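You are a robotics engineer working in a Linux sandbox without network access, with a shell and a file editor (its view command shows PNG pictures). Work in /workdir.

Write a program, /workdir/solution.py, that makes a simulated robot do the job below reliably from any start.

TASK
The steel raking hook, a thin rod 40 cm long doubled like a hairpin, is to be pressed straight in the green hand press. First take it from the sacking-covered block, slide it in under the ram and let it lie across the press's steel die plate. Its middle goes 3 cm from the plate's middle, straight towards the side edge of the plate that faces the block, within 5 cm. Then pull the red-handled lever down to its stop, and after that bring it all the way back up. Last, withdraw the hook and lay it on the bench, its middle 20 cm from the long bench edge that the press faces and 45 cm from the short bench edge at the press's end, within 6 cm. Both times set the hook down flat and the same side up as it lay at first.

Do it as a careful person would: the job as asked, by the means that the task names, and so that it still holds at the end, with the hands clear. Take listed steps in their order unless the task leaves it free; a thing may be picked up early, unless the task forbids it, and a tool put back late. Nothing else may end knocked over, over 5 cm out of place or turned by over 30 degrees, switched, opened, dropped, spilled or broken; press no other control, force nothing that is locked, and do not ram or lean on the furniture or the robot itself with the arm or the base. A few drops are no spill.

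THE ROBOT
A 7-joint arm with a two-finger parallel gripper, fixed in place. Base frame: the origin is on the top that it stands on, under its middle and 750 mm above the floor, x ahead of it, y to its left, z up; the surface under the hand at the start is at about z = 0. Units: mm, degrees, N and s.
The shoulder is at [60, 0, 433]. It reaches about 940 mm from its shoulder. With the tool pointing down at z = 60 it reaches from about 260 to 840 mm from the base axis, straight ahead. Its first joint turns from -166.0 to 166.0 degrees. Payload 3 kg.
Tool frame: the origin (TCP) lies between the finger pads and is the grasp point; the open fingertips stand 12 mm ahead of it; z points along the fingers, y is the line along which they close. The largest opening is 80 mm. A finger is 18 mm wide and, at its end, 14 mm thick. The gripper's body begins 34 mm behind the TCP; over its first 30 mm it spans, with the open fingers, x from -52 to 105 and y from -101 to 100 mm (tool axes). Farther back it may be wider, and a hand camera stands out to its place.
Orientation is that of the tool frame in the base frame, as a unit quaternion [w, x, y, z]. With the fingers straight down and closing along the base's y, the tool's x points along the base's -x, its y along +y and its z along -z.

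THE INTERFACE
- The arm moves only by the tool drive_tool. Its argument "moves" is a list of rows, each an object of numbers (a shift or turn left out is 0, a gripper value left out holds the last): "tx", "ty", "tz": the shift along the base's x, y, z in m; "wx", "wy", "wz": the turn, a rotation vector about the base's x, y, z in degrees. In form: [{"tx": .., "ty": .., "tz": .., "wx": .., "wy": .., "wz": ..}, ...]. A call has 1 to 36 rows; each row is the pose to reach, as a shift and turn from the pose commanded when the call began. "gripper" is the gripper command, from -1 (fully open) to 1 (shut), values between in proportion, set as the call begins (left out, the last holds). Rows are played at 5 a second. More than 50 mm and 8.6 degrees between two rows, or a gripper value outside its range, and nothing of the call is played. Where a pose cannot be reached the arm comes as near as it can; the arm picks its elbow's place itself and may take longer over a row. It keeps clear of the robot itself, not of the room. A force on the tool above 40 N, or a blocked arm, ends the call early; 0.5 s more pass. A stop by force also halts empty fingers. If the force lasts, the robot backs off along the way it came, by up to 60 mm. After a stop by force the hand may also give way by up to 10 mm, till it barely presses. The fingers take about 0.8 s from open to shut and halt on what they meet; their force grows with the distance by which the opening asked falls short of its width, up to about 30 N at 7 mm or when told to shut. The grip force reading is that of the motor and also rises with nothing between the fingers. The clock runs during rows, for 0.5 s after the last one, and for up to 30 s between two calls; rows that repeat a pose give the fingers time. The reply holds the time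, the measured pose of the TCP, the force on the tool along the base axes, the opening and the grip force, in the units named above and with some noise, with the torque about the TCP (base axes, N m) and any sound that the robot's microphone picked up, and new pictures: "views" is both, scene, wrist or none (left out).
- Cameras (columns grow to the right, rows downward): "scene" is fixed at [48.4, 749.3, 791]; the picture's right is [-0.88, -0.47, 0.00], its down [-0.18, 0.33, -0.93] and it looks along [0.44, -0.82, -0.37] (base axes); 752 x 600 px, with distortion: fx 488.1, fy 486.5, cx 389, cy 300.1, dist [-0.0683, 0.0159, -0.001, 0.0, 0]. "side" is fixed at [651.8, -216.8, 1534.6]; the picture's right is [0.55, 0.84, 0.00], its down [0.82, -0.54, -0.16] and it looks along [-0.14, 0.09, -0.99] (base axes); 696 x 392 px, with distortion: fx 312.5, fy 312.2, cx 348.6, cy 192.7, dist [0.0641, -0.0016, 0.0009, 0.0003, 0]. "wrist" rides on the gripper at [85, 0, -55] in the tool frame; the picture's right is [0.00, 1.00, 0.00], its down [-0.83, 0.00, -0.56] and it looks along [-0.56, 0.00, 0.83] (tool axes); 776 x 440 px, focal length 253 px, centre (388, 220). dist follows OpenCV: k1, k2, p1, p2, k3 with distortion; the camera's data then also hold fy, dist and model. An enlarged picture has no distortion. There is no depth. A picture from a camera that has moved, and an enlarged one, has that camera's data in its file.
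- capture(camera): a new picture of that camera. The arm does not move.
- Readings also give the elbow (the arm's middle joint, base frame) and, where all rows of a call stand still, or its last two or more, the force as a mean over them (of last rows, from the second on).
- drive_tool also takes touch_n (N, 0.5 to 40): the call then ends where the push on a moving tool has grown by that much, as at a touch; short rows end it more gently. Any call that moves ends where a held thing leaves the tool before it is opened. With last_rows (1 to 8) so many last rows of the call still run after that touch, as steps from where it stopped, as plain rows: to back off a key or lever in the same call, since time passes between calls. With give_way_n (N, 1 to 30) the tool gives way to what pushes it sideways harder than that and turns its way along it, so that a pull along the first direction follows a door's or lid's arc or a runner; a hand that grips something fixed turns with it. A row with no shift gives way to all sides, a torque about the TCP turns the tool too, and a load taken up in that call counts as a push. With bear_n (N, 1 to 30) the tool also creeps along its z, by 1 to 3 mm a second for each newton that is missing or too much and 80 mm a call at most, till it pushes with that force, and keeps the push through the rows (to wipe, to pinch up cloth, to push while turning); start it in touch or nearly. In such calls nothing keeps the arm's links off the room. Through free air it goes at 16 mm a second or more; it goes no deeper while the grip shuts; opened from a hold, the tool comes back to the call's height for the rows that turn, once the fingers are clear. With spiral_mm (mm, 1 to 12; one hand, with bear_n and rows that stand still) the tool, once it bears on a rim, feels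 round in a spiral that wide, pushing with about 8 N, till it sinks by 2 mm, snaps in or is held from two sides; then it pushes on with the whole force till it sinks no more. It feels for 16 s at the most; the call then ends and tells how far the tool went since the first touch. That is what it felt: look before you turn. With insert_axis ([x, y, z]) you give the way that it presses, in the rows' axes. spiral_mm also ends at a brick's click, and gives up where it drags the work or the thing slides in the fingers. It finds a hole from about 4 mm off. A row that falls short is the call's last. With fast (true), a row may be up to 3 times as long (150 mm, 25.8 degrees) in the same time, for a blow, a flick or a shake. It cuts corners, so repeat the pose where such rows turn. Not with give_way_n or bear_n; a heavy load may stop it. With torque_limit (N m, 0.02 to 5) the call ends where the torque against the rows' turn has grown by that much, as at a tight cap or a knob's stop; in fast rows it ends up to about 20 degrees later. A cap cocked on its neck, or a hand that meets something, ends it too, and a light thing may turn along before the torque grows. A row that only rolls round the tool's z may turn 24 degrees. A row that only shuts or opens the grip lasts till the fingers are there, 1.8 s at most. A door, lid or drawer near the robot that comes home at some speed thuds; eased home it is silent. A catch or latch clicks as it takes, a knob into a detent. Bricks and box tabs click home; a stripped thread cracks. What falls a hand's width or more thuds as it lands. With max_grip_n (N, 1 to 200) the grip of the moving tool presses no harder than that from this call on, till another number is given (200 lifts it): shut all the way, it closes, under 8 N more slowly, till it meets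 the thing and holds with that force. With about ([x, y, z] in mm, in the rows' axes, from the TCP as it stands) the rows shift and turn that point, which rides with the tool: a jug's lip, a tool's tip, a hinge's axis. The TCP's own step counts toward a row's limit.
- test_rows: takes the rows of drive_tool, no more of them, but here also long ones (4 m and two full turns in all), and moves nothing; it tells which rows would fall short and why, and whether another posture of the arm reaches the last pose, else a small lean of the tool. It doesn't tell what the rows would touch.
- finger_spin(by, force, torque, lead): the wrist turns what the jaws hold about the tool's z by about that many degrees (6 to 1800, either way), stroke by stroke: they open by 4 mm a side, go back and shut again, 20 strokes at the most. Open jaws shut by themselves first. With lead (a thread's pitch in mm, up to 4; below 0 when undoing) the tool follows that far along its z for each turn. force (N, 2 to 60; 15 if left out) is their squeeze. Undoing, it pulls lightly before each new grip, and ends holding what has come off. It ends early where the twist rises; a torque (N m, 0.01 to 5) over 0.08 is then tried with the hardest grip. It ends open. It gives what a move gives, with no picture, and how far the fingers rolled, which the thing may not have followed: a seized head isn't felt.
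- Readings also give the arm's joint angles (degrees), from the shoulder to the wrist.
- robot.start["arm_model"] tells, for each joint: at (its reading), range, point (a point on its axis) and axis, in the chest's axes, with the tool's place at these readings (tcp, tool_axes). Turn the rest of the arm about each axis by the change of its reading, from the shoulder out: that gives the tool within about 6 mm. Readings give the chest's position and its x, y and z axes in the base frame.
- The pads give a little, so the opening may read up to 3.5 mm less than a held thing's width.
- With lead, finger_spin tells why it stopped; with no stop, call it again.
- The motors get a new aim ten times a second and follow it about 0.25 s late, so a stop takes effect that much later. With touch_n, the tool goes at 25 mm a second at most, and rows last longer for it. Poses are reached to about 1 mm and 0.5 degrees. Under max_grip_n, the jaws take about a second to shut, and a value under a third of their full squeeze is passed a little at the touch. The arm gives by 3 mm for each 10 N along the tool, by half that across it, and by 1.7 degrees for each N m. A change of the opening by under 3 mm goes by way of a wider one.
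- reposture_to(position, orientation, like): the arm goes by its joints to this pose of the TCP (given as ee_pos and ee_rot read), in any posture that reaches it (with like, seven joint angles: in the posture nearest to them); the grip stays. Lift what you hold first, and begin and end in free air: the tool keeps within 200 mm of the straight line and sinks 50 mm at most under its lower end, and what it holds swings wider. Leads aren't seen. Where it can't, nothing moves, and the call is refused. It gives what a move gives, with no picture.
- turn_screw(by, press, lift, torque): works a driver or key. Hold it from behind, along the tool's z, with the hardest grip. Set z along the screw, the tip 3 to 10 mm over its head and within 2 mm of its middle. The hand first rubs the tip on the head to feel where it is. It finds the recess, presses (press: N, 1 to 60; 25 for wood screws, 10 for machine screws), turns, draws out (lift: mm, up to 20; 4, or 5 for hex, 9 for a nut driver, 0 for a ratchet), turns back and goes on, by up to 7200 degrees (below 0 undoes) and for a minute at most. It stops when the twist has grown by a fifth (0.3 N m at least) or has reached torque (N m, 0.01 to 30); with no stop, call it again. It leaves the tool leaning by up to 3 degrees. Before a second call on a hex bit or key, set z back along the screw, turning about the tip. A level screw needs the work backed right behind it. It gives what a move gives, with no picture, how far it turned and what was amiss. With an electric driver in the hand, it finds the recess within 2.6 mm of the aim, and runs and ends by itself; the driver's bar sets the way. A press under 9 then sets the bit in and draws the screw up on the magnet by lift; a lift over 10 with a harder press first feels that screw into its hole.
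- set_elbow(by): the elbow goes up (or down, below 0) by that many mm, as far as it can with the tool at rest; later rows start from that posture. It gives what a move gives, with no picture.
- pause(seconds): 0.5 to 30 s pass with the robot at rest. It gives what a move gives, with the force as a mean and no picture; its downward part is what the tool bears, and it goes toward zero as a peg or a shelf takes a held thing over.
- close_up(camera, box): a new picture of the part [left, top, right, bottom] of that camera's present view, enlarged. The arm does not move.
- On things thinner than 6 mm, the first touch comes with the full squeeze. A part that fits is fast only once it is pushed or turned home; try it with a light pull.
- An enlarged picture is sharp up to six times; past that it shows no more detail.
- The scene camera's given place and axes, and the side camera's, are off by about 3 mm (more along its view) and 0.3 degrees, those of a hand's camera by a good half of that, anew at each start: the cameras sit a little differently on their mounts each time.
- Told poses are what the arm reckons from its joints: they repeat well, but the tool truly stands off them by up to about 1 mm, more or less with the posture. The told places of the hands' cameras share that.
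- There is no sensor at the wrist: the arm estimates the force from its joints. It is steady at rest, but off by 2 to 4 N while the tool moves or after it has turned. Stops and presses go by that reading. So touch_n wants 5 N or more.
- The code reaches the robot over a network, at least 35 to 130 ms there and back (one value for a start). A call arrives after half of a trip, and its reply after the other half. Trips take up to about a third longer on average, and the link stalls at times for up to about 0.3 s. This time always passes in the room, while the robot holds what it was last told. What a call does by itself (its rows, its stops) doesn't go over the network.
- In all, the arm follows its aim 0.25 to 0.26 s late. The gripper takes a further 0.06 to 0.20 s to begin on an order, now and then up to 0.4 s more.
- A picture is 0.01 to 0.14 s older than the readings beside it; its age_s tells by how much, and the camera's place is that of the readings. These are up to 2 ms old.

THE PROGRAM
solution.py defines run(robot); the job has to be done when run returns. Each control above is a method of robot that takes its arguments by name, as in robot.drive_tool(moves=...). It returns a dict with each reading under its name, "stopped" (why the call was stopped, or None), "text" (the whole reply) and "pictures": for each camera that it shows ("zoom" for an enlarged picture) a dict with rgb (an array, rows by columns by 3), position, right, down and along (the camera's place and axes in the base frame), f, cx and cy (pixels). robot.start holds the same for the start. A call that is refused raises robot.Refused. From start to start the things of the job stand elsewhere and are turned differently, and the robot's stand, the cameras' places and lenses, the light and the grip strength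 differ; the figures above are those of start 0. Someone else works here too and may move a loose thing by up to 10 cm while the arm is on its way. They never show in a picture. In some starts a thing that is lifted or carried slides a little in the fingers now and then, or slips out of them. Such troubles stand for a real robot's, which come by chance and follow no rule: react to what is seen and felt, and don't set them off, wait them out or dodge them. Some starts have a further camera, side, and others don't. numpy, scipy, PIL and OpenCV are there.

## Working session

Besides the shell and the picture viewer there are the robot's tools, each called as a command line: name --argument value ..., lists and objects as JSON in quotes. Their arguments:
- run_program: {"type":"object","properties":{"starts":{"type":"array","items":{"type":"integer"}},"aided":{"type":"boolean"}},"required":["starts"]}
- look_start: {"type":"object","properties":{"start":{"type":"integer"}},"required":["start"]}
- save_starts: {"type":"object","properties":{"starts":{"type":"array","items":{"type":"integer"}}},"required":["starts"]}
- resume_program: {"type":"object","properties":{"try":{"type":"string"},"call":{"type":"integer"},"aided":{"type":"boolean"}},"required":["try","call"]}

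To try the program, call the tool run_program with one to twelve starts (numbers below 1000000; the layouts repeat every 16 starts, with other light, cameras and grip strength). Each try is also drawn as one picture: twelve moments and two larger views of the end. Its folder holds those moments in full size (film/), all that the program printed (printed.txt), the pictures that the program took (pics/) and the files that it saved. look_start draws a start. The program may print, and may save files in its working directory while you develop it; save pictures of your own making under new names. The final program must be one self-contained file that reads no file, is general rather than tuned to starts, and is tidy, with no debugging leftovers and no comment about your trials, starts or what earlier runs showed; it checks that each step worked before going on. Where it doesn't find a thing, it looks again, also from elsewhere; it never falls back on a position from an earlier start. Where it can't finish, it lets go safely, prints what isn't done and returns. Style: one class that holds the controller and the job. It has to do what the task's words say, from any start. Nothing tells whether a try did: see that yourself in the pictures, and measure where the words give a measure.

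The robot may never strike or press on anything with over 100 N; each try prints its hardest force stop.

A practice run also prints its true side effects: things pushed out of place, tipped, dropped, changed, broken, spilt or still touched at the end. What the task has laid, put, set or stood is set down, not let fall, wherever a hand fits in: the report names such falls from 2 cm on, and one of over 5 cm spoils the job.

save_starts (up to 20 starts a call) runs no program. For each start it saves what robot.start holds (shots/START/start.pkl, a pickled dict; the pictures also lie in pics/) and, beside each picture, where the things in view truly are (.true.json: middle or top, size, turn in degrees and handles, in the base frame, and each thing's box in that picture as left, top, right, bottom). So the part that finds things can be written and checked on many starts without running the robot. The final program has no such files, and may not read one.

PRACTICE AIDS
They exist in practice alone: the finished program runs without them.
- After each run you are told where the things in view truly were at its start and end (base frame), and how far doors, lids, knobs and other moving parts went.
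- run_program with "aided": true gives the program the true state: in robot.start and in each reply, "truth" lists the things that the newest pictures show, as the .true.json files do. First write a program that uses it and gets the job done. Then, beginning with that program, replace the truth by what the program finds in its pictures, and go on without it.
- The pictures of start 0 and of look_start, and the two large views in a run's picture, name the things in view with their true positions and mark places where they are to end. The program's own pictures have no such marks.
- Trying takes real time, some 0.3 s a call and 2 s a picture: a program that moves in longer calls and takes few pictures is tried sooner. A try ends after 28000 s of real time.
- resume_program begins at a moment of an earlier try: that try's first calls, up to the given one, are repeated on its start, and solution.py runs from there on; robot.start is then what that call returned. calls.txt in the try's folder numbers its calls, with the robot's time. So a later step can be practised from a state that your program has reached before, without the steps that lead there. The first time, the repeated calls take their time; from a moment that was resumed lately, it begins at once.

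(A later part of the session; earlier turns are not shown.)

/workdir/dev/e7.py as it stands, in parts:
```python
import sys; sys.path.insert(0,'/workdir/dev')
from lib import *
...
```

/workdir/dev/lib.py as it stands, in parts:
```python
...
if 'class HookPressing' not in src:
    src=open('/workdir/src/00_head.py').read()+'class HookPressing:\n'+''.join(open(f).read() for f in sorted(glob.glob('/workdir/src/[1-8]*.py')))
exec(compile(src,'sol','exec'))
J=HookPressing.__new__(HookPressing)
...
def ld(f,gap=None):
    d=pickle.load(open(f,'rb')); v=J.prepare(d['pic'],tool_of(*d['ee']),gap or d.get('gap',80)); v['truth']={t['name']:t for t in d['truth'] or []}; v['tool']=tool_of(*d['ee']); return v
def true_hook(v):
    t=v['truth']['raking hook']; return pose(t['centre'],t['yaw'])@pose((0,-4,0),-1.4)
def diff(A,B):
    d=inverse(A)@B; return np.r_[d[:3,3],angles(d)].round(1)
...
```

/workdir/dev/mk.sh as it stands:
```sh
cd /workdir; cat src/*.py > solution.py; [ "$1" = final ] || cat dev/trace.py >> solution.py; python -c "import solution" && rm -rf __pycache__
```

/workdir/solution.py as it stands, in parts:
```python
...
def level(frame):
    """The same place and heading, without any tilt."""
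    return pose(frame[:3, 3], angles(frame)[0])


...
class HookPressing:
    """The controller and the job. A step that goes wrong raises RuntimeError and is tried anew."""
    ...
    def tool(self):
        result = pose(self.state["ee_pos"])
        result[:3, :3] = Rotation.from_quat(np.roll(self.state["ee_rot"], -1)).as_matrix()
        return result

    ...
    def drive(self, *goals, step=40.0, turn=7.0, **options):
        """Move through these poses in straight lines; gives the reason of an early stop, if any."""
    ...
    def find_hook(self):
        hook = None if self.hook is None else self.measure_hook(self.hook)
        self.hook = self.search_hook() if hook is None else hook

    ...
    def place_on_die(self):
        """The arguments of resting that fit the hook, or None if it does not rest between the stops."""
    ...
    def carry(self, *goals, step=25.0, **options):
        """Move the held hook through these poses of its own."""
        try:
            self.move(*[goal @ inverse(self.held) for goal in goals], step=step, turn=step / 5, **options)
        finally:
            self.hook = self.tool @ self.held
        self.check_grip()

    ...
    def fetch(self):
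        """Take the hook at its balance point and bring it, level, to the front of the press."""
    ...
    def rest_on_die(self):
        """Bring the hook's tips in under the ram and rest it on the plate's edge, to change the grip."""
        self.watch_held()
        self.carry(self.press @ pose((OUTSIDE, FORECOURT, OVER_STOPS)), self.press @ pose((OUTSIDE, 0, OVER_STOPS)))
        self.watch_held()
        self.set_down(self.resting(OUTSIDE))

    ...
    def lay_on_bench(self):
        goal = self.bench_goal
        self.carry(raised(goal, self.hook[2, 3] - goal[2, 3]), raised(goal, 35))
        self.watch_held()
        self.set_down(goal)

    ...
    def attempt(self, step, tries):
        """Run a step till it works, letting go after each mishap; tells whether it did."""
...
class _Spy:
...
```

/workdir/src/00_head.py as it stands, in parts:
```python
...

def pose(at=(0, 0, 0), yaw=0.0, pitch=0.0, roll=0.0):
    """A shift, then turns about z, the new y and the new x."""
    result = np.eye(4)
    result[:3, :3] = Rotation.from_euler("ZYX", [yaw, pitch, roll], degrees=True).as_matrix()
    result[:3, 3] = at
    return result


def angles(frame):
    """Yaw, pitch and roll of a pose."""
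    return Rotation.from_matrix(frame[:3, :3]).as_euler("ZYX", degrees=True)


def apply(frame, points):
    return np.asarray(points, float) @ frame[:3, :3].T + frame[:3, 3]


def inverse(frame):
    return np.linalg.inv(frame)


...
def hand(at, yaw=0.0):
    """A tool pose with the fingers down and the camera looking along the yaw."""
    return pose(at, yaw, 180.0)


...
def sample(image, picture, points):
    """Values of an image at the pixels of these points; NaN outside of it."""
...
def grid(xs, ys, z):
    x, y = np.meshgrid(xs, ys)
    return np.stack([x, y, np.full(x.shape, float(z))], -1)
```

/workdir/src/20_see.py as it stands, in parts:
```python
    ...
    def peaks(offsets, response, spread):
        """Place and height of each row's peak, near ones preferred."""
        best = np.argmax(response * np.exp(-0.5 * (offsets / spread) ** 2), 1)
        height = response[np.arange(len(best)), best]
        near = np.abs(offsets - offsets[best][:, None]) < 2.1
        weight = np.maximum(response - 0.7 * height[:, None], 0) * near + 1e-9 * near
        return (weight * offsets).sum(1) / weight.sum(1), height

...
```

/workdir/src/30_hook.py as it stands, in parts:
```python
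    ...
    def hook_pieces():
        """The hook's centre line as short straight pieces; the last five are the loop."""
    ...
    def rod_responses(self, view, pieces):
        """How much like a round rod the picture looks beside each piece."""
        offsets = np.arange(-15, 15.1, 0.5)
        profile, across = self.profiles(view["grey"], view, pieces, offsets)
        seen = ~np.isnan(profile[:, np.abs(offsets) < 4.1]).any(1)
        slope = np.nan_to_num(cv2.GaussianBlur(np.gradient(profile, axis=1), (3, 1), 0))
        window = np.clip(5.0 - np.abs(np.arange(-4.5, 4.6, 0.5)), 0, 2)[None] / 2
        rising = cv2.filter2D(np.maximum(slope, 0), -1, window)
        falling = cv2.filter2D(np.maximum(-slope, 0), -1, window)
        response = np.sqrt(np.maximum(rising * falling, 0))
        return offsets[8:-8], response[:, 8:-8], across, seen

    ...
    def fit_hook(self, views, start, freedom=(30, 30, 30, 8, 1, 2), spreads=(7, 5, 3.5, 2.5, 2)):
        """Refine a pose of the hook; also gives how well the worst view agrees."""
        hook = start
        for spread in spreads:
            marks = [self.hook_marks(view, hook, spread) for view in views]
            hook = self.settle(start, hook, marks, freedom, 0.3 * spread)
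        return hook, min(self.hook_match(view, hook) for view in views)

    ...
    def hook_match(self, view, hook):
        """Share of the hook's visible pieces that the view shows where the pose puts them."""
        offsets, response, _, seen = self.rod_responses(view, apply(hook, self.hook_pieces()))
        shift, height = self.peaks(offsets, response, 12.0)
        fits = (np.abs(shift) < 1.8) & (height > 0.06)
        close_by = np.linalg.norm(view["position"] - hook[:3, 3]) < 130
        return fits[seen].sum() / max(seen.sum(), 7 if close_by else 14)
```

View /workdir/runs/016_start25/film.png

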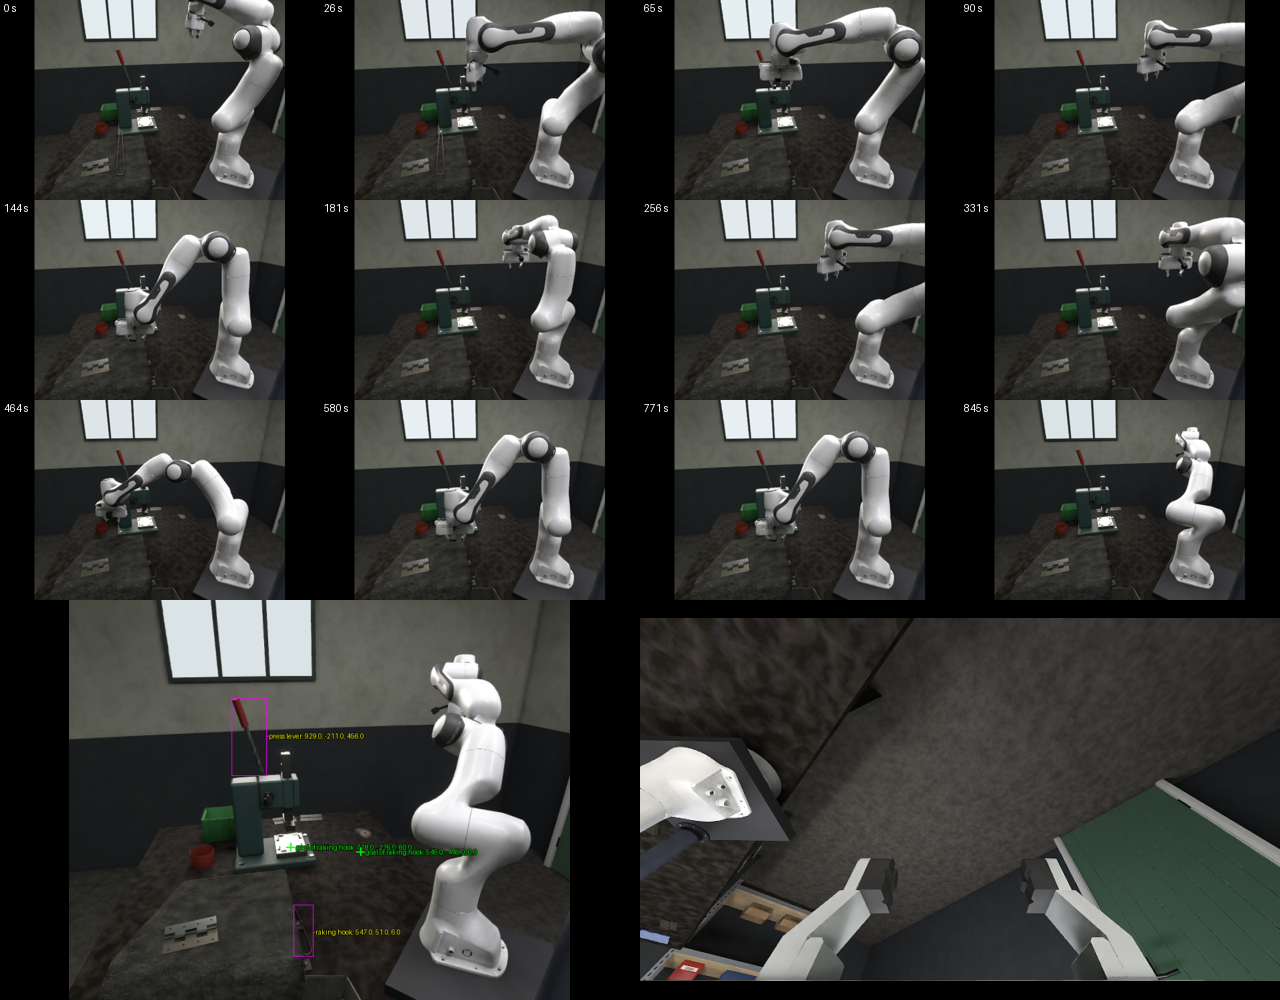

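```bash
cd /workdir && grep -E "merge_hook|held \[" runs/016_start30/trace.txt | tail -4; cat > dev/e8.py <<'E'
import sys; sys.path.insert(0,'/workdir/dev')
from lib import *
import glob
rows=[]
for s in (30,29,28,27):
    fs=sorted(glob.glob(f'/workdir/runs/016_start{s}/v*.pkl'))[-2:]
    views=[ld(f) for f in fs]
    t=views[0]['truth']['raking hook']
    h,m=J.fit_hook(views,pose((548,-445,3),-45))
    h,m=J.fit_hook(views,h)
    print(s,t,h[:3,3],angles(h),m)
    for v in views:
        g=apply(h,grid(np.arange(-210,215,0.28),np.arange(26,-26,-0.5),0))
        im=np.nan_to_num(sample(v['rgb'].astype(np.float32),v,g))
        im=np.clip((im/255)**0.6*255,0,255).astype(np.uint8)[:,:,::-1].copy()
        cv2.putText(im,f"{s} tilt {t['tilt']}",(700,58),0,0.45,(0,255,0))
        rows.append(im)
cv2.imwrite('/workdir/pics/m.png',np.vstack(rows))
E
python dev/e8.py
```

```text
   merge_hook [ 703.9 -146.1   47.6  -45.3  -14.2    0.3] 1.0 ([699.0, -151.0, 51.0], -47.0, 166)
   held [ 3.   2.2 -6.   0.7  0.8  0. ] at [ 705.  -143.9   92.3  -44.7    0.4    0.5] ([702.0, -149.0, 92.0], -47.0, 179)
   held [ 3.1  2.1 -6.1  0.6  2.2  0. ] at [ 548.9 -436.2   38.3  -45.     1.1   -0.1] ([542.0, -437.0, 39.0], -47.0, 179)
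   merge_hook [ 546.9 -431.2   -0.4  -45.    -0.1   -0.3] 0.97 ([542.0, -437.0, 3.0], -47.0, 180)
30 {'name': 'raking hook', 'centre': [542.0, -437.0, 3.0], 'size': [397.0, 43.0, 7.0], 'yaw': -47.0, 'tilt': 180, 'foot_top_z': [-1.0, 6.0]} [ 546.89 -431.23   -0.45] [-44.99  -0.06  -0.21] 0.9714285714285714
29 {'name': 'raking hook', 'centre': [555.0, -443.0, 3.0], 'size': [397.0, 43.0, 7.0], 'yaw': -43.0, 'tilt': 0, 'foot_top_z': [-1.0, 6.0]} [ 550.5  -446.46    3.46] [-44.33  -0.51   0.  ] 0.9714285714285714
28 {'name': 'raking hook', 'centre': [549.0, -441.0, 3.0], 'size': [397.0, 43.0, 7.0], 'yaw': -43.0, 'tilt': 0, 'foot_top_z': [-1.0, 6.0]} [ 544.67 -444.76    2.35] [-44.86  -0.03   0.1 ] 1.0
27 {'name': 'raking hook', 'centre': [553.0, -440.0, 3.0], 'size': [397.0, 43.0, 7.0], 'yaw': -43.0, 'tilt': 0, 'foot_top_z': [-1.0, 6.0]} [ 550.82 -443.6     4.43] [-44.47  -0.28  -0.  ] 1.0
```

View /workdir/pics/m.png

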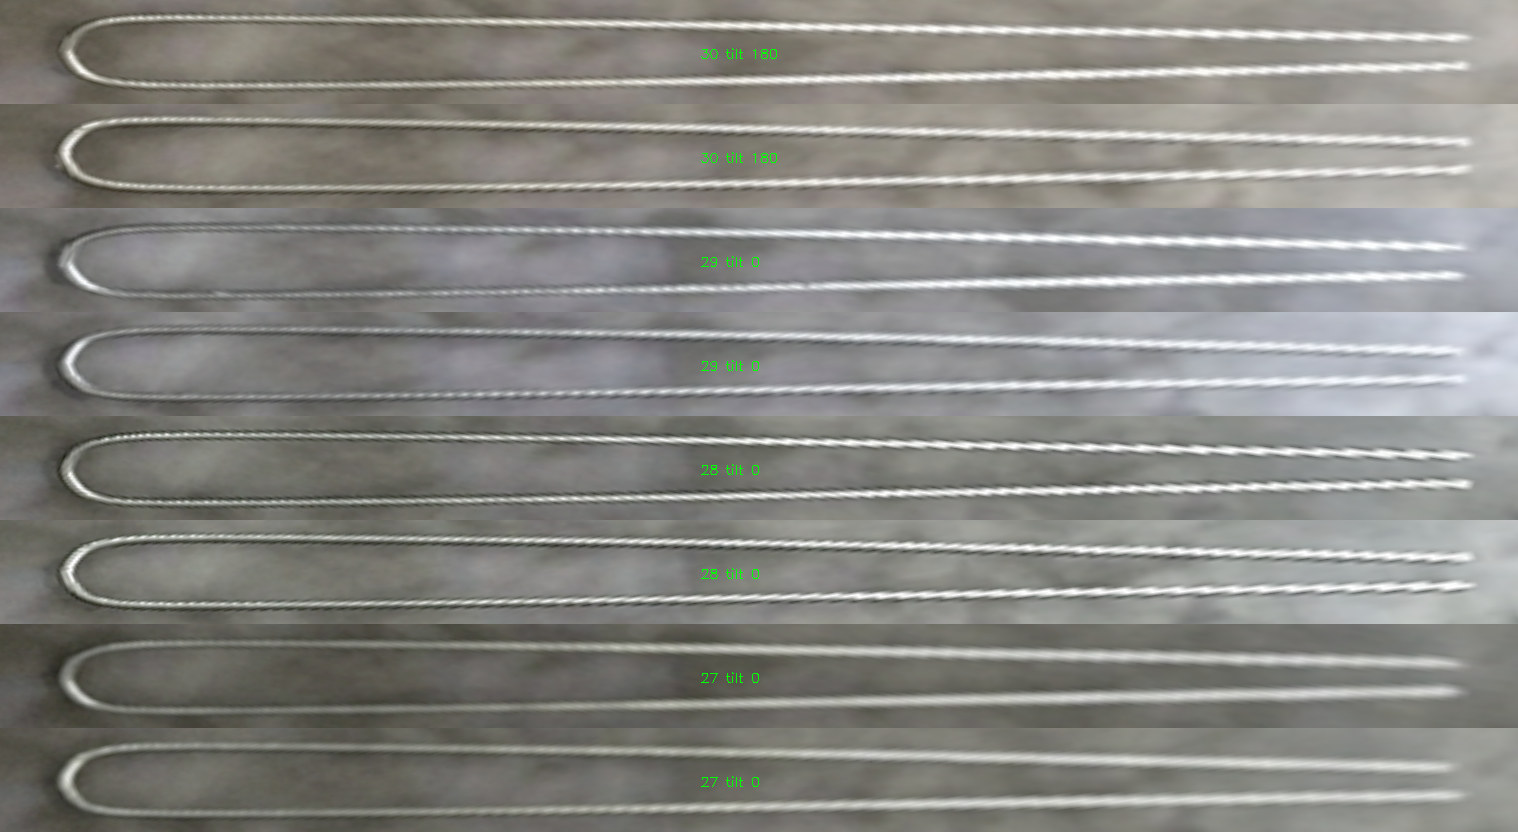

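```bash
cd /workdir && sed -n '/^slide_out/,$p' runs/016_start26/trace.txt | sed -E 's/ F \[[^]]*\]//; s/ el [0-9]+ \[[^]]*\]//' | cut -c1-150 | sed -n 18,95p; for s in 24 27 28 29; do echo $s; grep "held \[" runs/016_start$s/trace.txt; done
```

```text
   spot_hook [ 1.   0.9  0.4 -0.4  0.1 -0.1] 0.83 ([705.0, -146.0, 51.0], -44.0, 14)
   #107 drive 237.7 [568.5, -119.6, 251.9] gap 59.9 0.1  
   v29 look
   spot_hook [ 0.2 -0.   1.6  0.1  0.2  0.1] 0.89 ([705.0, -146.0, 51.0], -44.0, 14)
   merge_hook [ 703.  -148.5   52.6  -45.6  -14.2    0.5] 0.83 ([705.0, -146.0, 51.0], -44.0, 14)
fetch
take
   #109 drive 240.6 [657.5, -102.4, 283.8] gap 59.9 0.1  
   #110 drive 243.3 [700.4, -144.6, 176.4] gap 59.9 0.1  
   #111 drive 245.9 [698.8, -145.2, 126.0] gap 59.9 0.0  
   v30 look
   #113 drive 249.0 [699.1, -145.0, 74.7] gap 59.9 0.1  
   #114 drive 250.7 [699.8, -144.3, 56.0] gap 59.9 0.1  
   #115 drive 253.3 [699.7, -144.3, 55.9] gap 32.0 29.7  
   #116 drive 256.0 [699.3, -145.1, 97.9] gap 31.9 29.5  
watch_held
   v31 look
let_go
   #118 drive 261.0 [699.1, -144.5, 53.2] gap 31.9 29.9 stopped in row 20: the force on the tool changed by as much  
   #119 drive 262.2 [699.3, -144.7, 53.1] gap 31.9 30.0 stopped in row 3: the force on the tool changed by as much a 
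   #120 drive 263.1 [699.2, -144.6, 53.6] gap 31.9 30.3  
   #121 drive 265.1 [699.2, -144.6, 53.6] gap 59.8 0.1  
   #122 drive 267.0 [699.0, -144.9, 269.0] gap 59.8 0.1  
find_hook
   #123 drive 267.8 [698.7, -144.7, 292.0] gap 59.8 0.1  
   #124 drive 269.4 [675.5, -13.1, 292.2] gap 59.8 0.1  
   v32 look
   spot_hook [  5.2  -0.9 -45.9  -4.   -1.2   0.9] 0.86 ([704.0, -144.0, 51.0], -45.0, 14)
   #126 drive 272.7 [573.4, -110.5, 248.5] gap 59.8 0.0  
   v33 look
   spot_hook [-1.5  4.3  1.8  7.4 -1.4 -0.6] 0.86 ([704.0, -144.0, 51.0], -45.0, 14)
   merge_hook [ 702.7 -146.4   52.6  -46.1  -14.1    0.3] 0.8 ([704.0, -144.0, 51.0], -45.0, 14)
fetch
take
   #128 drive 275.5 [656.3, -101.6, 284.0] gap 59.8 0.1  
   #129 drive 277.9 [699.6, -143.3, 176.4] gap 59.8 0.0  
   #130 drive 280.6 [699.3, -142.2, 125.2] gap 59.8 0.1  
   v34 look
   #132 drive 283.5 [699.2, -142.5, 74.1] gap 59.8 0.2  
   #133 drive 285.2 [698.9, -143.3, 55.6] gap 59.8 0.2  
   #134 drive 287.8 [698.9, -143.3, 55.8] gap 31.9 30.0  
   #135 drive 290.5 [699.5, -143.7, 98.0] gap 31.9 29.8  
watch_held
   v35 look
let_go
   #137 drive 295.4 [699.9, -144.2, 53.5] gap 31.9 29.9 stopped in row 20: the force on the tool changed by as much  
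   #138 drive 296.6 [700.0, -144.3, 53.5] gap 31.9 29.3 stopped in row 3: the force on the tool changed by as much a 
   #139 drive 297.5 [699.9, -144.2, 54.0] gap 31.9 30.0  
   #140 drive 299.6 [699.9, -144.2, 54.0] gap 59.9 0.2  
   #141 drive 301.4 [699.3, -143.8, 269.2] gap 59.9 0.0  
find_hook
   #142 drive 302.3 [699.4, -143.6, 292.7] gap 59.9 0.0  
   #143 drive 303.9 [677.4, -11.6, 291.7] gap 59.9 0.1  
   v36 look
   spot_hook [  5.2  -1.  -46.5  -4.   -1.2   0.8] 0.83 ([704.0, -143.0, 50.0], -45.0, 14)
   #145 drive 307.4 [572.5, -108.8, 248.4] gap 59.9 0.0  
   v37 look
   spot_hook [-1.4  4.   3.2  7.7 -1.2 -0.5] 0.8 ([704.0, -143.0, 50.0], -45.0, 14)
   merge_hook [ 702.7 -145.4   52.3  -46.5  -14.     0.4] 0.77 ([704.0, -143.0, 50.0], -45.0, 14)
fetch
take
   #147 drive 310.3 [656.8, -99.5, 284.6] gap 59.9 0.0  
   #148 drive 312.8 [699.3, -142.7, 174.9] gap 59.9 0.0  
   #149 drive 315.4 [699.2, -141.4, 125.7] gap 59.9 0.1  
   v38 look
   #151 drive 318.4 [699.2, -142.0, 74.6] gap 59.9 0.2  
   #152 drive 320.1 [700.0, -141.6, 55.6] gap 59.9 0.0  
   #153 drive 322.8 [699.7, -141.7, 55.3] gap 31.9 30.4  
   #154 drive 325.2 [700.6, -142.5, 98.1] gap 31.9 30.7  
watch_held
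   v39 look
   held [ 3.   0.6 -6.   0.   0.5  0. ] at [ 703.1 -144.3   92.1  -46.7    0.3    0. ] ([706.0, -142.0, 92.0], -45.0, 0)
   #156 drive 327.9 [578.7, -265.8, 97.8] gap 31.9 29.9  
lay_on_bench
   #157 drive 330.8 [546.9, -445.5, 44.4] gap 31.9 30.1  
watch_held
   v40 look
   held [ 3.   1.1 -6.  -0.1  0.6  0. ] at [ 549.9 -446.9   38.4  -44.8   -0.3    0.2] ([552.0, -444.0, 39.0], -43.0, 1)
24
   held [ 3.1  0.8 -9.  -1.  -0.8  0.1] at [475.9 167.2 214.1 -46.5  -0.2  11.6] ([479.0, 167.0, 216.0], -45.0, 9)
   held [ 3.   0.6 -9.  -0.9  0.1  0.1] at [ 581.4 -267.7   92.4  -45.1    1.     0.5] ([585.0, -267.0, 94.0], -44.0, 2)
   held [ 3.   0.9 -9.  -1.   0.3  0.2] at [ 702.8 -147.3   92.1  -44.7    0.2   -0.2] ([706.0, -146.0, 94.0], -43.0, 2)
   held [ 3.   0.5 -6.  -0.5  0.3  0. ] at [ 703.  -146.2   91.6  -45.5    0.3    0.2] ([706.0, -146.0, 91.0], -44.0, 0)
   held [ 3.   0.5 -6.  -0.6  0.2  0. ] at [ 549.4 -449.4   38.3  -44.8   -0.3   -0.1] ([553.0, -448.0, 37.0], -43.0, 0)
27
   held [ 3.  -1.3 -9.  -0.2  0.6 -0. ] at [498.7 185.6 218.5 -43.3   0.3   0.1] ([502.0, 190.0, 217.0], -42.0, 0)
   held [ 3.  -1.5 -9.  -0.4  0.7 -0. ] at [ 581.1 -270.7   92.5  -45.    -0.3   -0.1] ([585.0, -267.0, 91.0], -44.0, 1)
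   held [ 3.  -0.6 -9.  -0.3  0.4  0. ] at [ 701.  -148.7   91.9  -44.5   -0.1    0.1] ([704.0, -144.0, 91.0], -43.0, 0)
   held [ 3.  -0.8 -6.   0.3  0.4 -0. ] at [ 699.2 -149.2   92.8  -44.3    0.4   -0.1] ([702.0, -145.0, 93.0], -43.0, 0)
   held [ 3.  -1.  -6.   0.3  0.1 -0. ] at [ 549.5 -442.7   38.3  -45.1   -0.6    0. ] ([553.0, -438.0, 39.0], -44.0, 1)
28
   held [ 3.  -0.9 -9.  -0.   0.3 -0. ] at [458.7 224.2 218.  -42.2   0.4  -0.1] ([461.0, 229.0, 217.0], -41.0, 0)
   held [ 3.  -1.  -9.  -0.3  0.7 -0. ] at [ 579.8 -270.7   91.6  -44.8    0.7   -0.1] ([582.0, -266.0, 90.0], -43.0, 0)
   held [ 3.  -0.6 -9.  -0.   0.2  0. ] at [ 701.2 -149.1   92.7  -44.8   -0.7    0.1] ([704.0, -144.0, 92.0], -43.0, 1)
   held [ 3.  -1.  -6.  -0.3  0.4 -0. ] at [ 699.  -151.4   91.8  -44.6    0.5   -0.2] ([704.0, -148.0, 92.0], -43.0, 1)
   held [ 3.  -1.  -6.  -0.5  0.8 -0. ] at [ 545.4 -445.1   38.4  -45.1   -0.1    0.3] ([550.0, -442.0, 38.0], -43.0, 1)
29
   held [ 3.  -1.3 -9.   0.1  0.5 -0. ] at [517.1 243.7 218.6 -44.   -0.    0.2] ([522.0, 247.0, 217.0], -43.0, 0)
   held [ 3.  -1.9 -9.1 -0.4  1.2 -0. ] at [ 580.  -270.    92.   -45.1    0.8   -0.2] ([585.0, -267.0, 91.0], -43.0, 0)
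   held [ 3.  -1.6 -9.  -0.3  0.9 -0. ] at [ 699.6 -149.    92.3  -44.6   -0.3   -0.2] ([705.0, -146.0, 91.0], -43.0, 1)
   held [ 3.  -1.8 -6.  -0.4  0.3 -0. ] at [ 698.  -149.2   91.4  -44.4    0.     0. ] ([704.0, -147.0, 91.0], -43.0, 1)
   held [ 3.  -2.1 -6.  -0.4  0.7 -0. ] at [ 549.6 -446.6   37.7  -44.7    0.1   -0. ] ([555.0, -444.0, 37.0], -43.0, 1)
```

```bash
cd /workdir && cat > dev/e9.py <<'E'
import sys; sys.path.insert(0,'/workdir/dev')
from lib import *
ims=[]
for k in (31,39):
    v=ld(f'/workdir/runs/016_start26/v{k}.pkl')
    h0=v['tool']@inverse(hand((-3,0,6)))
    h,m=J.fit_hook([v],h0,(0.5,3,3,2,5,2),(3.5,2.5,2,2))
    print(k,v['truth']['raking hook'],diff(h0,h),m)
    pcs=apply(h,J.hook_pieces()); o,r,a,seen=J.rod_responses(v,pcs); sh,he=J.peaks(o,r,12.0)
    print(seen.astype(int)); print(sh[seen].round(1)); print(he[seen].round(2))
    ims.append(v['rgb'][:,:,::-1])
cv2.imwrite('/workdir/pics/m.png',np.hstack(ims))
E
python dev/e9.py
```

```text
31 {'name': 'raking hook', 'centre': [704.0, -144.0, 92.0], 'size': [397.0, 43.0, 7.0], 'yaw': -44.0, 'tilt': 0, 'foot_top_z': [88.0, 96.0]} [0.  0.5 0.4 0.  0.1 0. ] 0.6666666666666666
[0 0 0 0 1 1 0 0 1 1 1 0 0 0 0 0 0 0 0 1 1 0 0 0 1 1 0 0 0 0 0 0 0 0 0]
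[ 0.1 -0.1  0.5  1.1  1.  -0.   0.5  0.3  0.2]
[1.13 1.18 0.   0.01 0.04 1.2  1.08 0.21 0.16]
39 {'name': 'raking hook', 'centre': [706.0, -142.0, 92.0], 'size': [397.0, 43.0, 7.0], 'yaw': -45.0, 'tilt': 0, 'foot_top_z': [88.0, 96.0]} [-0.   0.6 -0.1  0.   0.5  0. ] 0.8
[0 0 0 0 1 1 0 0 1 1 1 0 0 0 0 0 0 0 0 1 1 0 0 1 1 1 0 0 0 0 0 0 0 0 0]
[ 0.1 -0.1  0.3  0.4  0.4 -0.1  0.1  0.1  0.2  0.1]
[1.15 1.15 0.01 0.03 0.07 1.21 1.09 0.36 0.21 0.16]
```

View /workdir/pics/m.png

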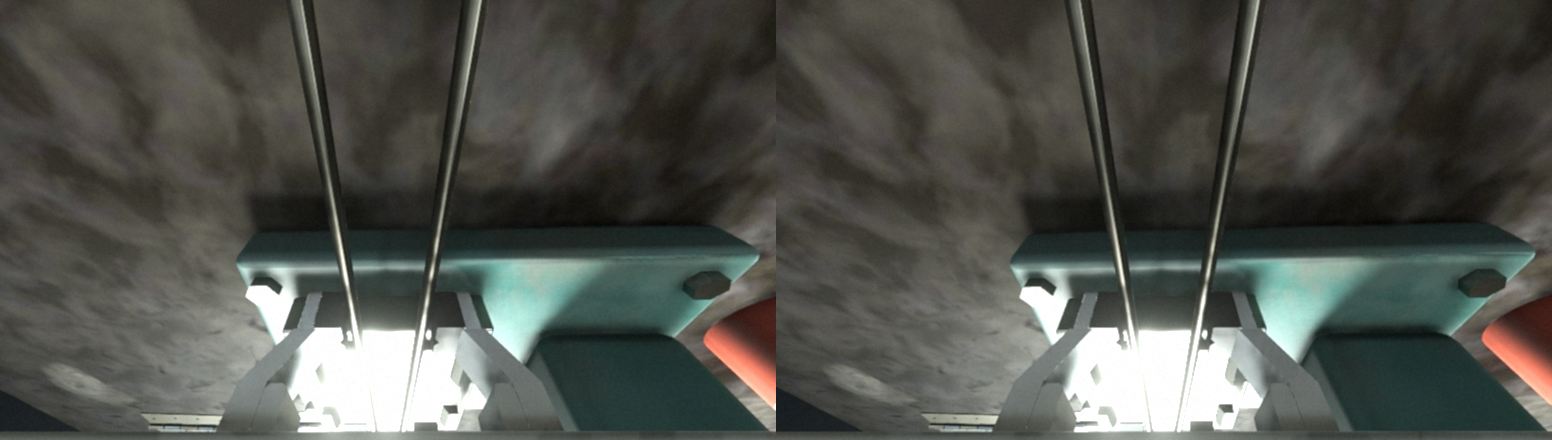

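```bash
cd /workdir && python - <<'E'
def sub(f,a,b):
    s=open(f).read(); assert s.count(a)==1,(f,a,s.count(a)); open(f,'w').write(s.replace(a,b))
sub('src/30_hook.py','''        seen = ~np.isnan(profile[:, np.abs(offsets) < 4.1]).any(1)
''','''        seen = np.nan_to_num(profile[:, np.abs(offsets) < 4.1].mean(1), nan=GLARE) < GLARE
''')
sub('src/30_hook.py','7 if close_by else 14','5 if close_by else 14')
sub('src/30_hook.py','"""How much like a round rod the picture looks beside each piece."""','"""How much like a round rod the picture looks beside each piece, and which pieces can be seen."""')
sub('src/00_head.py','''

def pose(''','''
# The log brightness above which a picture shows no detail.
GLARE = 5.48


def pose(''')
E
python dev/e9.py | grep name; sh dev/mk.sh; cat >> solution.py <<'E'

def run(robot):
    j = HookPressing(robot)
    j.press = pose((799, -247, 62), -45)
    t0 = j.tool
    def show(tag):
        r = robot.capture(camera="wrist")
        t = next((t for t in r.get("truth") or [] if t["name"] == "raking hook"), None)
        print(tag, r["t"], r["ee_pos"], r["finger_gap"], r["grip_force"], t and (t["centre"], t["tilt"], t["foot_top_z"]))
    for i in range(6):
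        j.state = robot.pause(seconds=1.0); show("still")
        if j.gap < 20: return
    for i in range(10):
        s = j.drive(pose((-45, -150, 0)) @ t0 if i % 2 == 0 else t0, step=25)
        show("moved " + str(s)[:40])
        if j.gap < 20: return
E
```

```text
31 {'name': 'raking hook', 'centre': [704.0, -144.0, 92.0], 'size': [397.0, 43.0, 7.0], 'yaw': -44.0, 'tilt': 0, 'foot_top_z': [88.0, 96.0]} [ 0.   0.3  0.5 -0.2 -0.1  0. ] 0.8
39 {'name': 'raking hook', 'centre': [706.0, -142.0, 92.0], 'size': [397.0, 43.0, 7.0], 'yaw': -45.0, 'tilt': 0, 'foot_top_z': [88.0, 96.0]} [ 0.   0.3  0.4 -0.3 -0.2  0. ] 0.8
```

resume_program --try "016_start25" --call 33 --aided true

```text
start 25: the program crashed; ended at 55 s after 2 calls; force stops 0; side effects: rake is still touched; picture: runs/017_start25/film.png
truly, at the start (base frame, mm): raking hook middle [580.0, 245.0, 188.0], turned -42.0 degrees; press die top [799.0, -247.0, 62.0], turned -45.0 degrees; press lever middle [929.0, -211.0, 456.0], turned to -0.0 degrees (shut 0.0, open 85.0); bench's press end top [516.0, -474.0, 0.0], turned -45.0 degrees
truly, at the end (base frame, mm): raking hook middle [579.0, 244.0, 218.0], turned -42.0 degrees; press die top [799.0, -247.0, 62.0], turned -45.0 degrees; press lever middle [929.0, -211.0, 456.0], turned to -0.0 degrees (shut 0.0, open 85.0); bench's press end top [516.0, -474.0, 0.0], turned -45.0 degrees; laid set's two-tab leaf middle [591.0, 396.0, 188.0], turned 53.0 degrees; laid set's pin middle [575.0, 408.0, 189.0], turned 53.0 degrees; laid set's three-tab leaf middle [560.0, 420.0, 188.0], turned -127.0 degrees; two-tab hinge leaf middle [336.0, 520.0, 38.0], turned -122.0 degrees; hinge pin middle [290.0, 517.0, 45.0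], turned 20.0 degrees; hinge pin middle [263.0, 502.0, 50.0], turned 8.0 degrees; hinge pin middle [324.0, 565.0, 42.0], turned -53.0 degrees; hinge pin middle [262.0, 514.0, 46.0], turned 22.0 degrees
truly, parts that move: press lever turns from 0 (shut) to 85 (open) degrees: -0 at the start, -0 to -0 on the way, -0 at the end; press ram slides from 0 (shut) to 86 (open) mm: -0 at the start, -0 to -0 on the way, -0 at the end
Traceback (most recent call last):
  File "solution.py", line 1069, in run
    j.state = robot.pause(seconds=1.0); show("still")
                                        ~~~~^^^^^^^^^
  File "solution.py", line 1067, in show
    print(tag, r["t"], r["ee_pos"], r["finger_gap"], r["grip_force"], t and (t["centre"], t["tilt"], t["foot_top_z"]))
               ~^^^^^
KeyError: 't'
```

```bash
cd /workdir && sed -i 's/print(tag, r\["t"\], r\["ee_pos"\], r\["finger_gap"\], r\["grip_force"\], t and/q = j.state; print(tag, q["t"], q["ee_pos"], q["finger_gap"], q["grip_force"], t and/' solution.py
```

```text
(no output)
```

resume_program --try "016_start25" --call 33 --aided true

```text
start 25: the program ran to its end; ended at 87 s after 32 calls; force stops 0; side effects: rake is still touched; picture: runs/018_start25/film.png
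truly, at the start (base frame, mm): raking hook middle [580.0, 245.0, 188.0], turned -42.0 degrees; press die top [799.0, -247.0, 62.0], turned -45.0 degrees; press lever middle [929.0, -211.0, 456.0], turned to -0.0 degrees (shut 0.0, open 85.0); bench's press end top [516.0, -474.0, 0.0], turned -45.0 degrees
truly, at the end (base frame, mm): raking hook middle [579.0, 245.0, 217.0], turned -42.0 degrees; press die top [799.0, -247.0, 62.0], turned -45.0 degrees; press lever middle [929.0, -211.0, 456.0], turned to -0.0 degrees (shut 0.0, open 85.0); bench's press end top [516.0, -474.0, 0.0], turned -45.0 degrees; laid set's two-tab leaf middle [591.0, 396.0, 188.0], turned 53.0 degrees; laid set's pin middle [575.0, 408.0, 189.0], turned 53.0 degrees; laid set's three-tab leaf middle [560.0, 420.0, 188.0], turned -127.0 degrees; hinge pin middle [294.0, 433.0, 38.0], turned -137.0 degrees; two-tab hinge leaf middle [336.0, 520.0, 38.0], turned -122.0 degrees; hinge pin middle [263.0, 502.0, 50.0], turned 8.0 degrees
truly, parts that move: press lever turns from 0 (shut) to 85 (open) degrees: -0 at the start, -0 to -0 on the way, -0 at the end; press ram slides from 0 (shut) to 86 (open) mm: -0 at the start, -0 to -0 on the way, -0 at the end
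still 55.2 [572.0, 244.8, 229.1] 31.9 24.0 ([579.0, 244.0, 218.0], 1, [212.0, 224.0])
still 57.0 [572.0, 244.8, 229.1] 31.9 24.2 ([579.0, 244.0, 218.0], 1, [212.0, 224.0])
still 58.6 [572.0, 244.8, 229.1] 31.9 23.8 ([579.0, 244.0, 218.0], 1, [212.0, 224.0])
still 60.3 [572.0, 244.7, 229.1] 31.9 24.1 ([579.0, 244.0, 218.0], 1, [212.0, 224.0])
still 62.0 [572.0, 244.8, 229.1] 31.9 24.0 ([579.0, 244.0, 218.0], 1, [212.0, 224.0])
still 63.7 [572.0, 244.8, 229.1] 31.9 24.4 ([579.0, 244.0, 218.0], 1, [212.0, 224.0])
moved None 65.8 [526.8, 94.6, 228.9] 31.9 23.3 ([534.0, 94.0, 218.0], 1, [211.0, 224.0])
moved None 68.0 [572.1, 244.8, 228.2] 31.9 24.1 ([579.0, 245.0, 217.0], 1, [211.0, 223.0])
moved None 70.0 [527.2, 95.4, 228.8] 31.9 23.9 ([534.0, 94.0, 217.0], 1, [211.0, 224.0])
moved None 72.9 [572.6, 245.1, 228.1] 31.9 23.9 ([580.0, 244.0, 217.0], 1, [211.0, 223.0])
moved None 75.8 [526.5, 94.6, 228.6] 31.9 24.6 ([534.0, 94.0, 218.0], 1, [211.0, 224.0])
moved None 78.0 [572.0, 245.6, 227.8] 31.7 24.0 ([579.0, 245.0, 216.0], 3, [207.0, 225.0])
moved None 80.1 [526.8, 95.4, 228.9] 31.7 23.7 ([534.0, 95.0, 217.0], 3, [208.0, 226.0])
moved None 82.2 [572.3, 244.2, 228.0] 31.7 24.2 ([579.0, 244.0, 216.0], 3, [208.0, 224.0])
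moved None 84.3 [526.6, 95.3, 228.6] 31.9 24.1 ([533.0, 94.0, 216.0], 4, [208.0, 225.0])
moved None 86.4 [572.1, 246.1, 229.0] 31.9 23.5 ([579.0, 245.0, 217.0], 3, [208.0, 225.0])
```

```bash
cd /workdir && sh dev/mk.sh && cat > dev/x_shuttle.py <<'E'

def run(robot):
    j = HookPressing(_Spy(robot))
    j.press = pose((799, -247, 62), -45); j.bench_goal = j.press @ pose((-100, -280, -59)); j.block_height = 188
    out = open("exp.txt", "w")
    def show(tag):
        r = robot.capture(camera="wrist")
        t = next((t for t in r.get("truth") or [] if t["name"] == "raking hook"), None)
        rel = None if t is None else apply(inverse(level(j.tool @ inverse(hand((0, 0, 0))))), t["centre"]).round(1)
        print(tag, j.state["t"], round(j.tool[2, 3]), j.gap, j.state["grip_force"], rel, t and (t["tilt"], t["foot_top_z"][1] - t["foot_top_z"][0]), file=out, flush=True)
    def shuttle(tag, n):
        for i in range(n):
            try:
                j.carry(j.press @ pose((-160, -190, 60)) if i % 2 else j.press @ pose((-100, -340, 0)))
            finally:
                show(tag)
    def tip():
        j.find_hook(); j.fetch(); shuttle("tip", 15); j.lay_on_bench()
    def deep():
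        j.find_hook()
        if j.place_on_die() is None:
            j.fetch(); j.rest_on_die(); j.find_hook()
        j.fetch(); shuttle("deep", 25); j.lay_on_bench()
    for step in (tip, deep, tip, deep):
        print(step.__name__, j.attempt(step, 2), file=out, flush=True)
E
cat dev/x_shuttle.py >> solution.py; grep -n "find_hook" runs/016_start25/trace.txt | head -1; grep -n -B3 "^find_hook" runs/016_start2[57]/trace.txt | grep "#" | head -4 | cut -c1-120
```

```text
23:find_hook
runs/016_start25/trace.txt-53-   #35 drive 58.8 [505.2, 14.5, 229.4] gap 59.7 0.0 F [0.1, 2.6, 0.5] el 741 [-15   5  16 
runs/016_start25/trace.txt-54-   #36 drive 59.6 [505.7, 15.2, 268.6] gap 59.7 0.1 F [1.3, -0.7, -1.3] el 750 [-15  -1  1
runs/016_start25/trace.txt-147-   #102 drive 215.4 [220.8, -354.8, 560.1] gap 59.7 0.0 F [0.3, 3.0, 0.0] el 726 [-107  -
runs/016_start25/trace.txt-148-   #103 drive 218.4 [243.8, -703.9, 559.5] gap 59.7 0.2 F [-2.0, 0.9, -3.2] el 593 [-86  
```

resume_program --try "016_start25" --call 14 --aided true

```text
start 25: the program ran to its end; ended at 828 s after 356 calls; force stops 0; side effects: rake was dropped, not set down; picture: runs/019_start25/film.png
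truly, at the start (base frame, mm): raking hook middle [580.0, 245.0, 188.0], turned -42.0 degrees; press die top [799.0, -247.0, 62.0], turned -45.0 degrees; press lever middle [929.0, -211.0, 456.0], turned to -0.0 degrees (shut 0.0, open 85.0); bench's press end top [516.0, -474.0, 0.0], turned -45.0 degrees
truly, at the end (base frame, mm): raking hook middle [548.0, 57.0, 6.0], turned -35.0 degrees; press die top [799.0, -247.0, 62.0], turned -45.0 degrees; press lever middle [929.0, -211.0, 456.0], turned to -0.0 degrees (shut 0.0, open 85.0); bench's press end top [516.0, -474.0, 0.0], turned -45.0 degrees
truly, parts that move: press lever turns from 0 (shut) to 85 (open) degrees: -0 at the start, -0 to -0 on the way, -0 at the end; press ram slides from 0 (shut) to 86 (open) mm: -0 at the start, -0 to -0 on the way, -0 at the end
tip: stopped in row 12: the held thing left the tool; the commanded pose is now the measured one
tip: the arm does not reach its goal
deep: it found no way there; nothing moved
deep: it found no way there; nothing moved
tip: it found no way there; nothing moved
tip: the arm does not reach its goal
deep: it found no way there; nothing moved
deep: it found no way there; nothing moved
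```

resume_program --try "016_start27" --call 14 --aided true

```text
start 27: the program ran to its end; ended at 418 s after 306 calls; force stops 0; side effects: none; picture: runs/020_start27/film.png
truly, at the start (base frame, mm): raking hook middle [503.0, 190.0, 188.0], turned -42.0 degrees; press die top [799.0, -247.0, 62.0], turned -45.0 degrees; press lever middle [929.0, -211.0, 456.0], turned to -0.0 degrees (shut 0.0, open 85.0); bench's press end top [516.0, -474.0, 0.0], turned -45.0 degrees
truly, at the end (base frame, mm): raking hook middle [533.0, -369.0, 3.0], turned -44.0 degrees; press die top [799.0, -247.0, 62.0], turned -45.0 degrees; press lever middle [929.0, -211.0, 456.0], turned to -0.0 degrees (shut 0.0, open 85.0); bench's press end top [516.0, -474.0, 0.0], turned -45.0 degrees; press ram middle [799.0, -247.0, 281.0], slid to -0.0 (shut 0.0, open 86.0); finished hinge middle [899.0, -571.0, 4.0], turned 39.0 degrees
truly, parts that move: press lever turns from 0 (shut) to 85 (open) degrees: -0 at the start, -0 to -0 on the way, -0 at the end; press ram slides from 0 (shut) to 86 (open) mm: -0 at the start, -0 to -0 on the way, -0 at the end
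```

```bash
cd /workdir; awk 'NR%4==1 || /True|False/' runs/020_start27/exp.txt; sed -n '/^fetch/,$p' runs/019_start25/trace.txt | sed -E 's/ F \[[^]]*\]//' | cut -c1-175 | sed -n 9,19p
```

```text
tip 58.0 71 31.7 21.5 [  2.8   3.8 -10.1] (0, 9.0)
tip 66.3 71 31.7 20.4 [  3.4   4.3 -10.1] (1, 12.0)
tip 74.7 71 31.7 21.1 [  3.2   4.7 -10.2] (1, 12.0)
tip 83.2 71 31.7 21.0 [ 3.1  3.8 -9.8] (0, 10.0)
tip True
deep 165.4 68 32.0 20.6 [ 1.9  4.  -5.8] (1, 10.0)
deep 173.8 69 32.0 20.5 [ 2.5  4.2 -5.6] (1, 10.0)
deep 182.1 67 32.0 20.9 [ 1.7  4.2 -6.4] (0, 10.0)
deep 190.8 68 32.0 21.3 [ 2.2  4.6 -5.9] (1, 10.0)
deep 199.1 68 32.0 21.0 [ 2.3  3.5 -5.5] (0, 9.0)
deep 207.3 68 32.0 20.5 [ 2.1  3.4 -5.7] (0, 9.0)
deep 215.6 67 32.0 20.9 [ 2.2  4.1 -6.4] (1, 11.0)
deep True
tip 259.1 71 31.7 21.4 [ 2.6  4.1 -9.9] (1, 10.0)
tip 267.4 70 31.7 21.0 [  1.7   4.4 -10.1] (1, 8.0)
tip 275.7 71 31.7 21.1 [  2.6   4.4 -10.8] (1, 7.0)
tip 284.1 70 31.7 21.0 [  2.6   4.2 -10. ] (1, 10.0)
tip True
deep 363.9 67 32.0 21.5 [ 2.   4.7 -6.3] (1, 11.0)
deep 372.1 68 32.0 20.5 [ 2.3  4.2 -5.9] (1, 10.0)
deep 380.4 67 32.0 20.7 [ 2.1  3.5 -6.2] (0, 8.0)
deep 388.7 67 32.0 20.8 [ 2.3  4.4 -6.1] (0, 8.0)
deep 397.0 68 32.0 21.3 [ 2.   4.5 -6.6] (0, 8.0)
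deep 405.4 68 32.0 20.7 [ 2.6  3.9 -6. ] (0, 9.0)
deep True
   #14 drive 47.6 [572.1, 245.6, 198.1] gap 60.0 0.1 el 683 [  4  26  21 124 -18  32  82] stopped in row 3: the force on the tool changed by as much a 
   #15 drive 48.4 [572.1, 245.6, 198.1] gap 60.0 0.3 el 683 [  4  26  21 124 -18  32  82]  
   #16 drive 51.0 [572.2, 245.5, 198.1] gap 31.9 24.3 el 683 [  4  26  21 124 -17  32  81]  
   #17 drive 52.3 [572.0, 244.6, 228.6] gap 31.9 23.6 el 697 [  3  22  23 124 -14  36  79]  
watch_held
   v05 look
   held [ 3.  -1.  -9.  -0.1 -0.3 -0. ] at [573.6 241.8 219.6 -44.1  -0.5   0.7] ([580.0, 244.0, 218.0], -42.0, 0)
   #19 drive 53.2 [572.2, 244.8, 228.0] gap 31.9 23.8 el 696 [  3  22  23 124 -14  36  79]  
   #20 drive 56.2 [504.9, 14.1, 228.9] gap 0.0 18.9 el 741 [-16   5  17 148  -3  27  48] stopped in row 12: the held thing left the tool; the command ['heard: thud']
let_go
   #21 drive 58.4 [504.9, 15.5, 228.7] gap 60.4 0.0 el 741 [-16   5  17 148  -3  27  48]  
```

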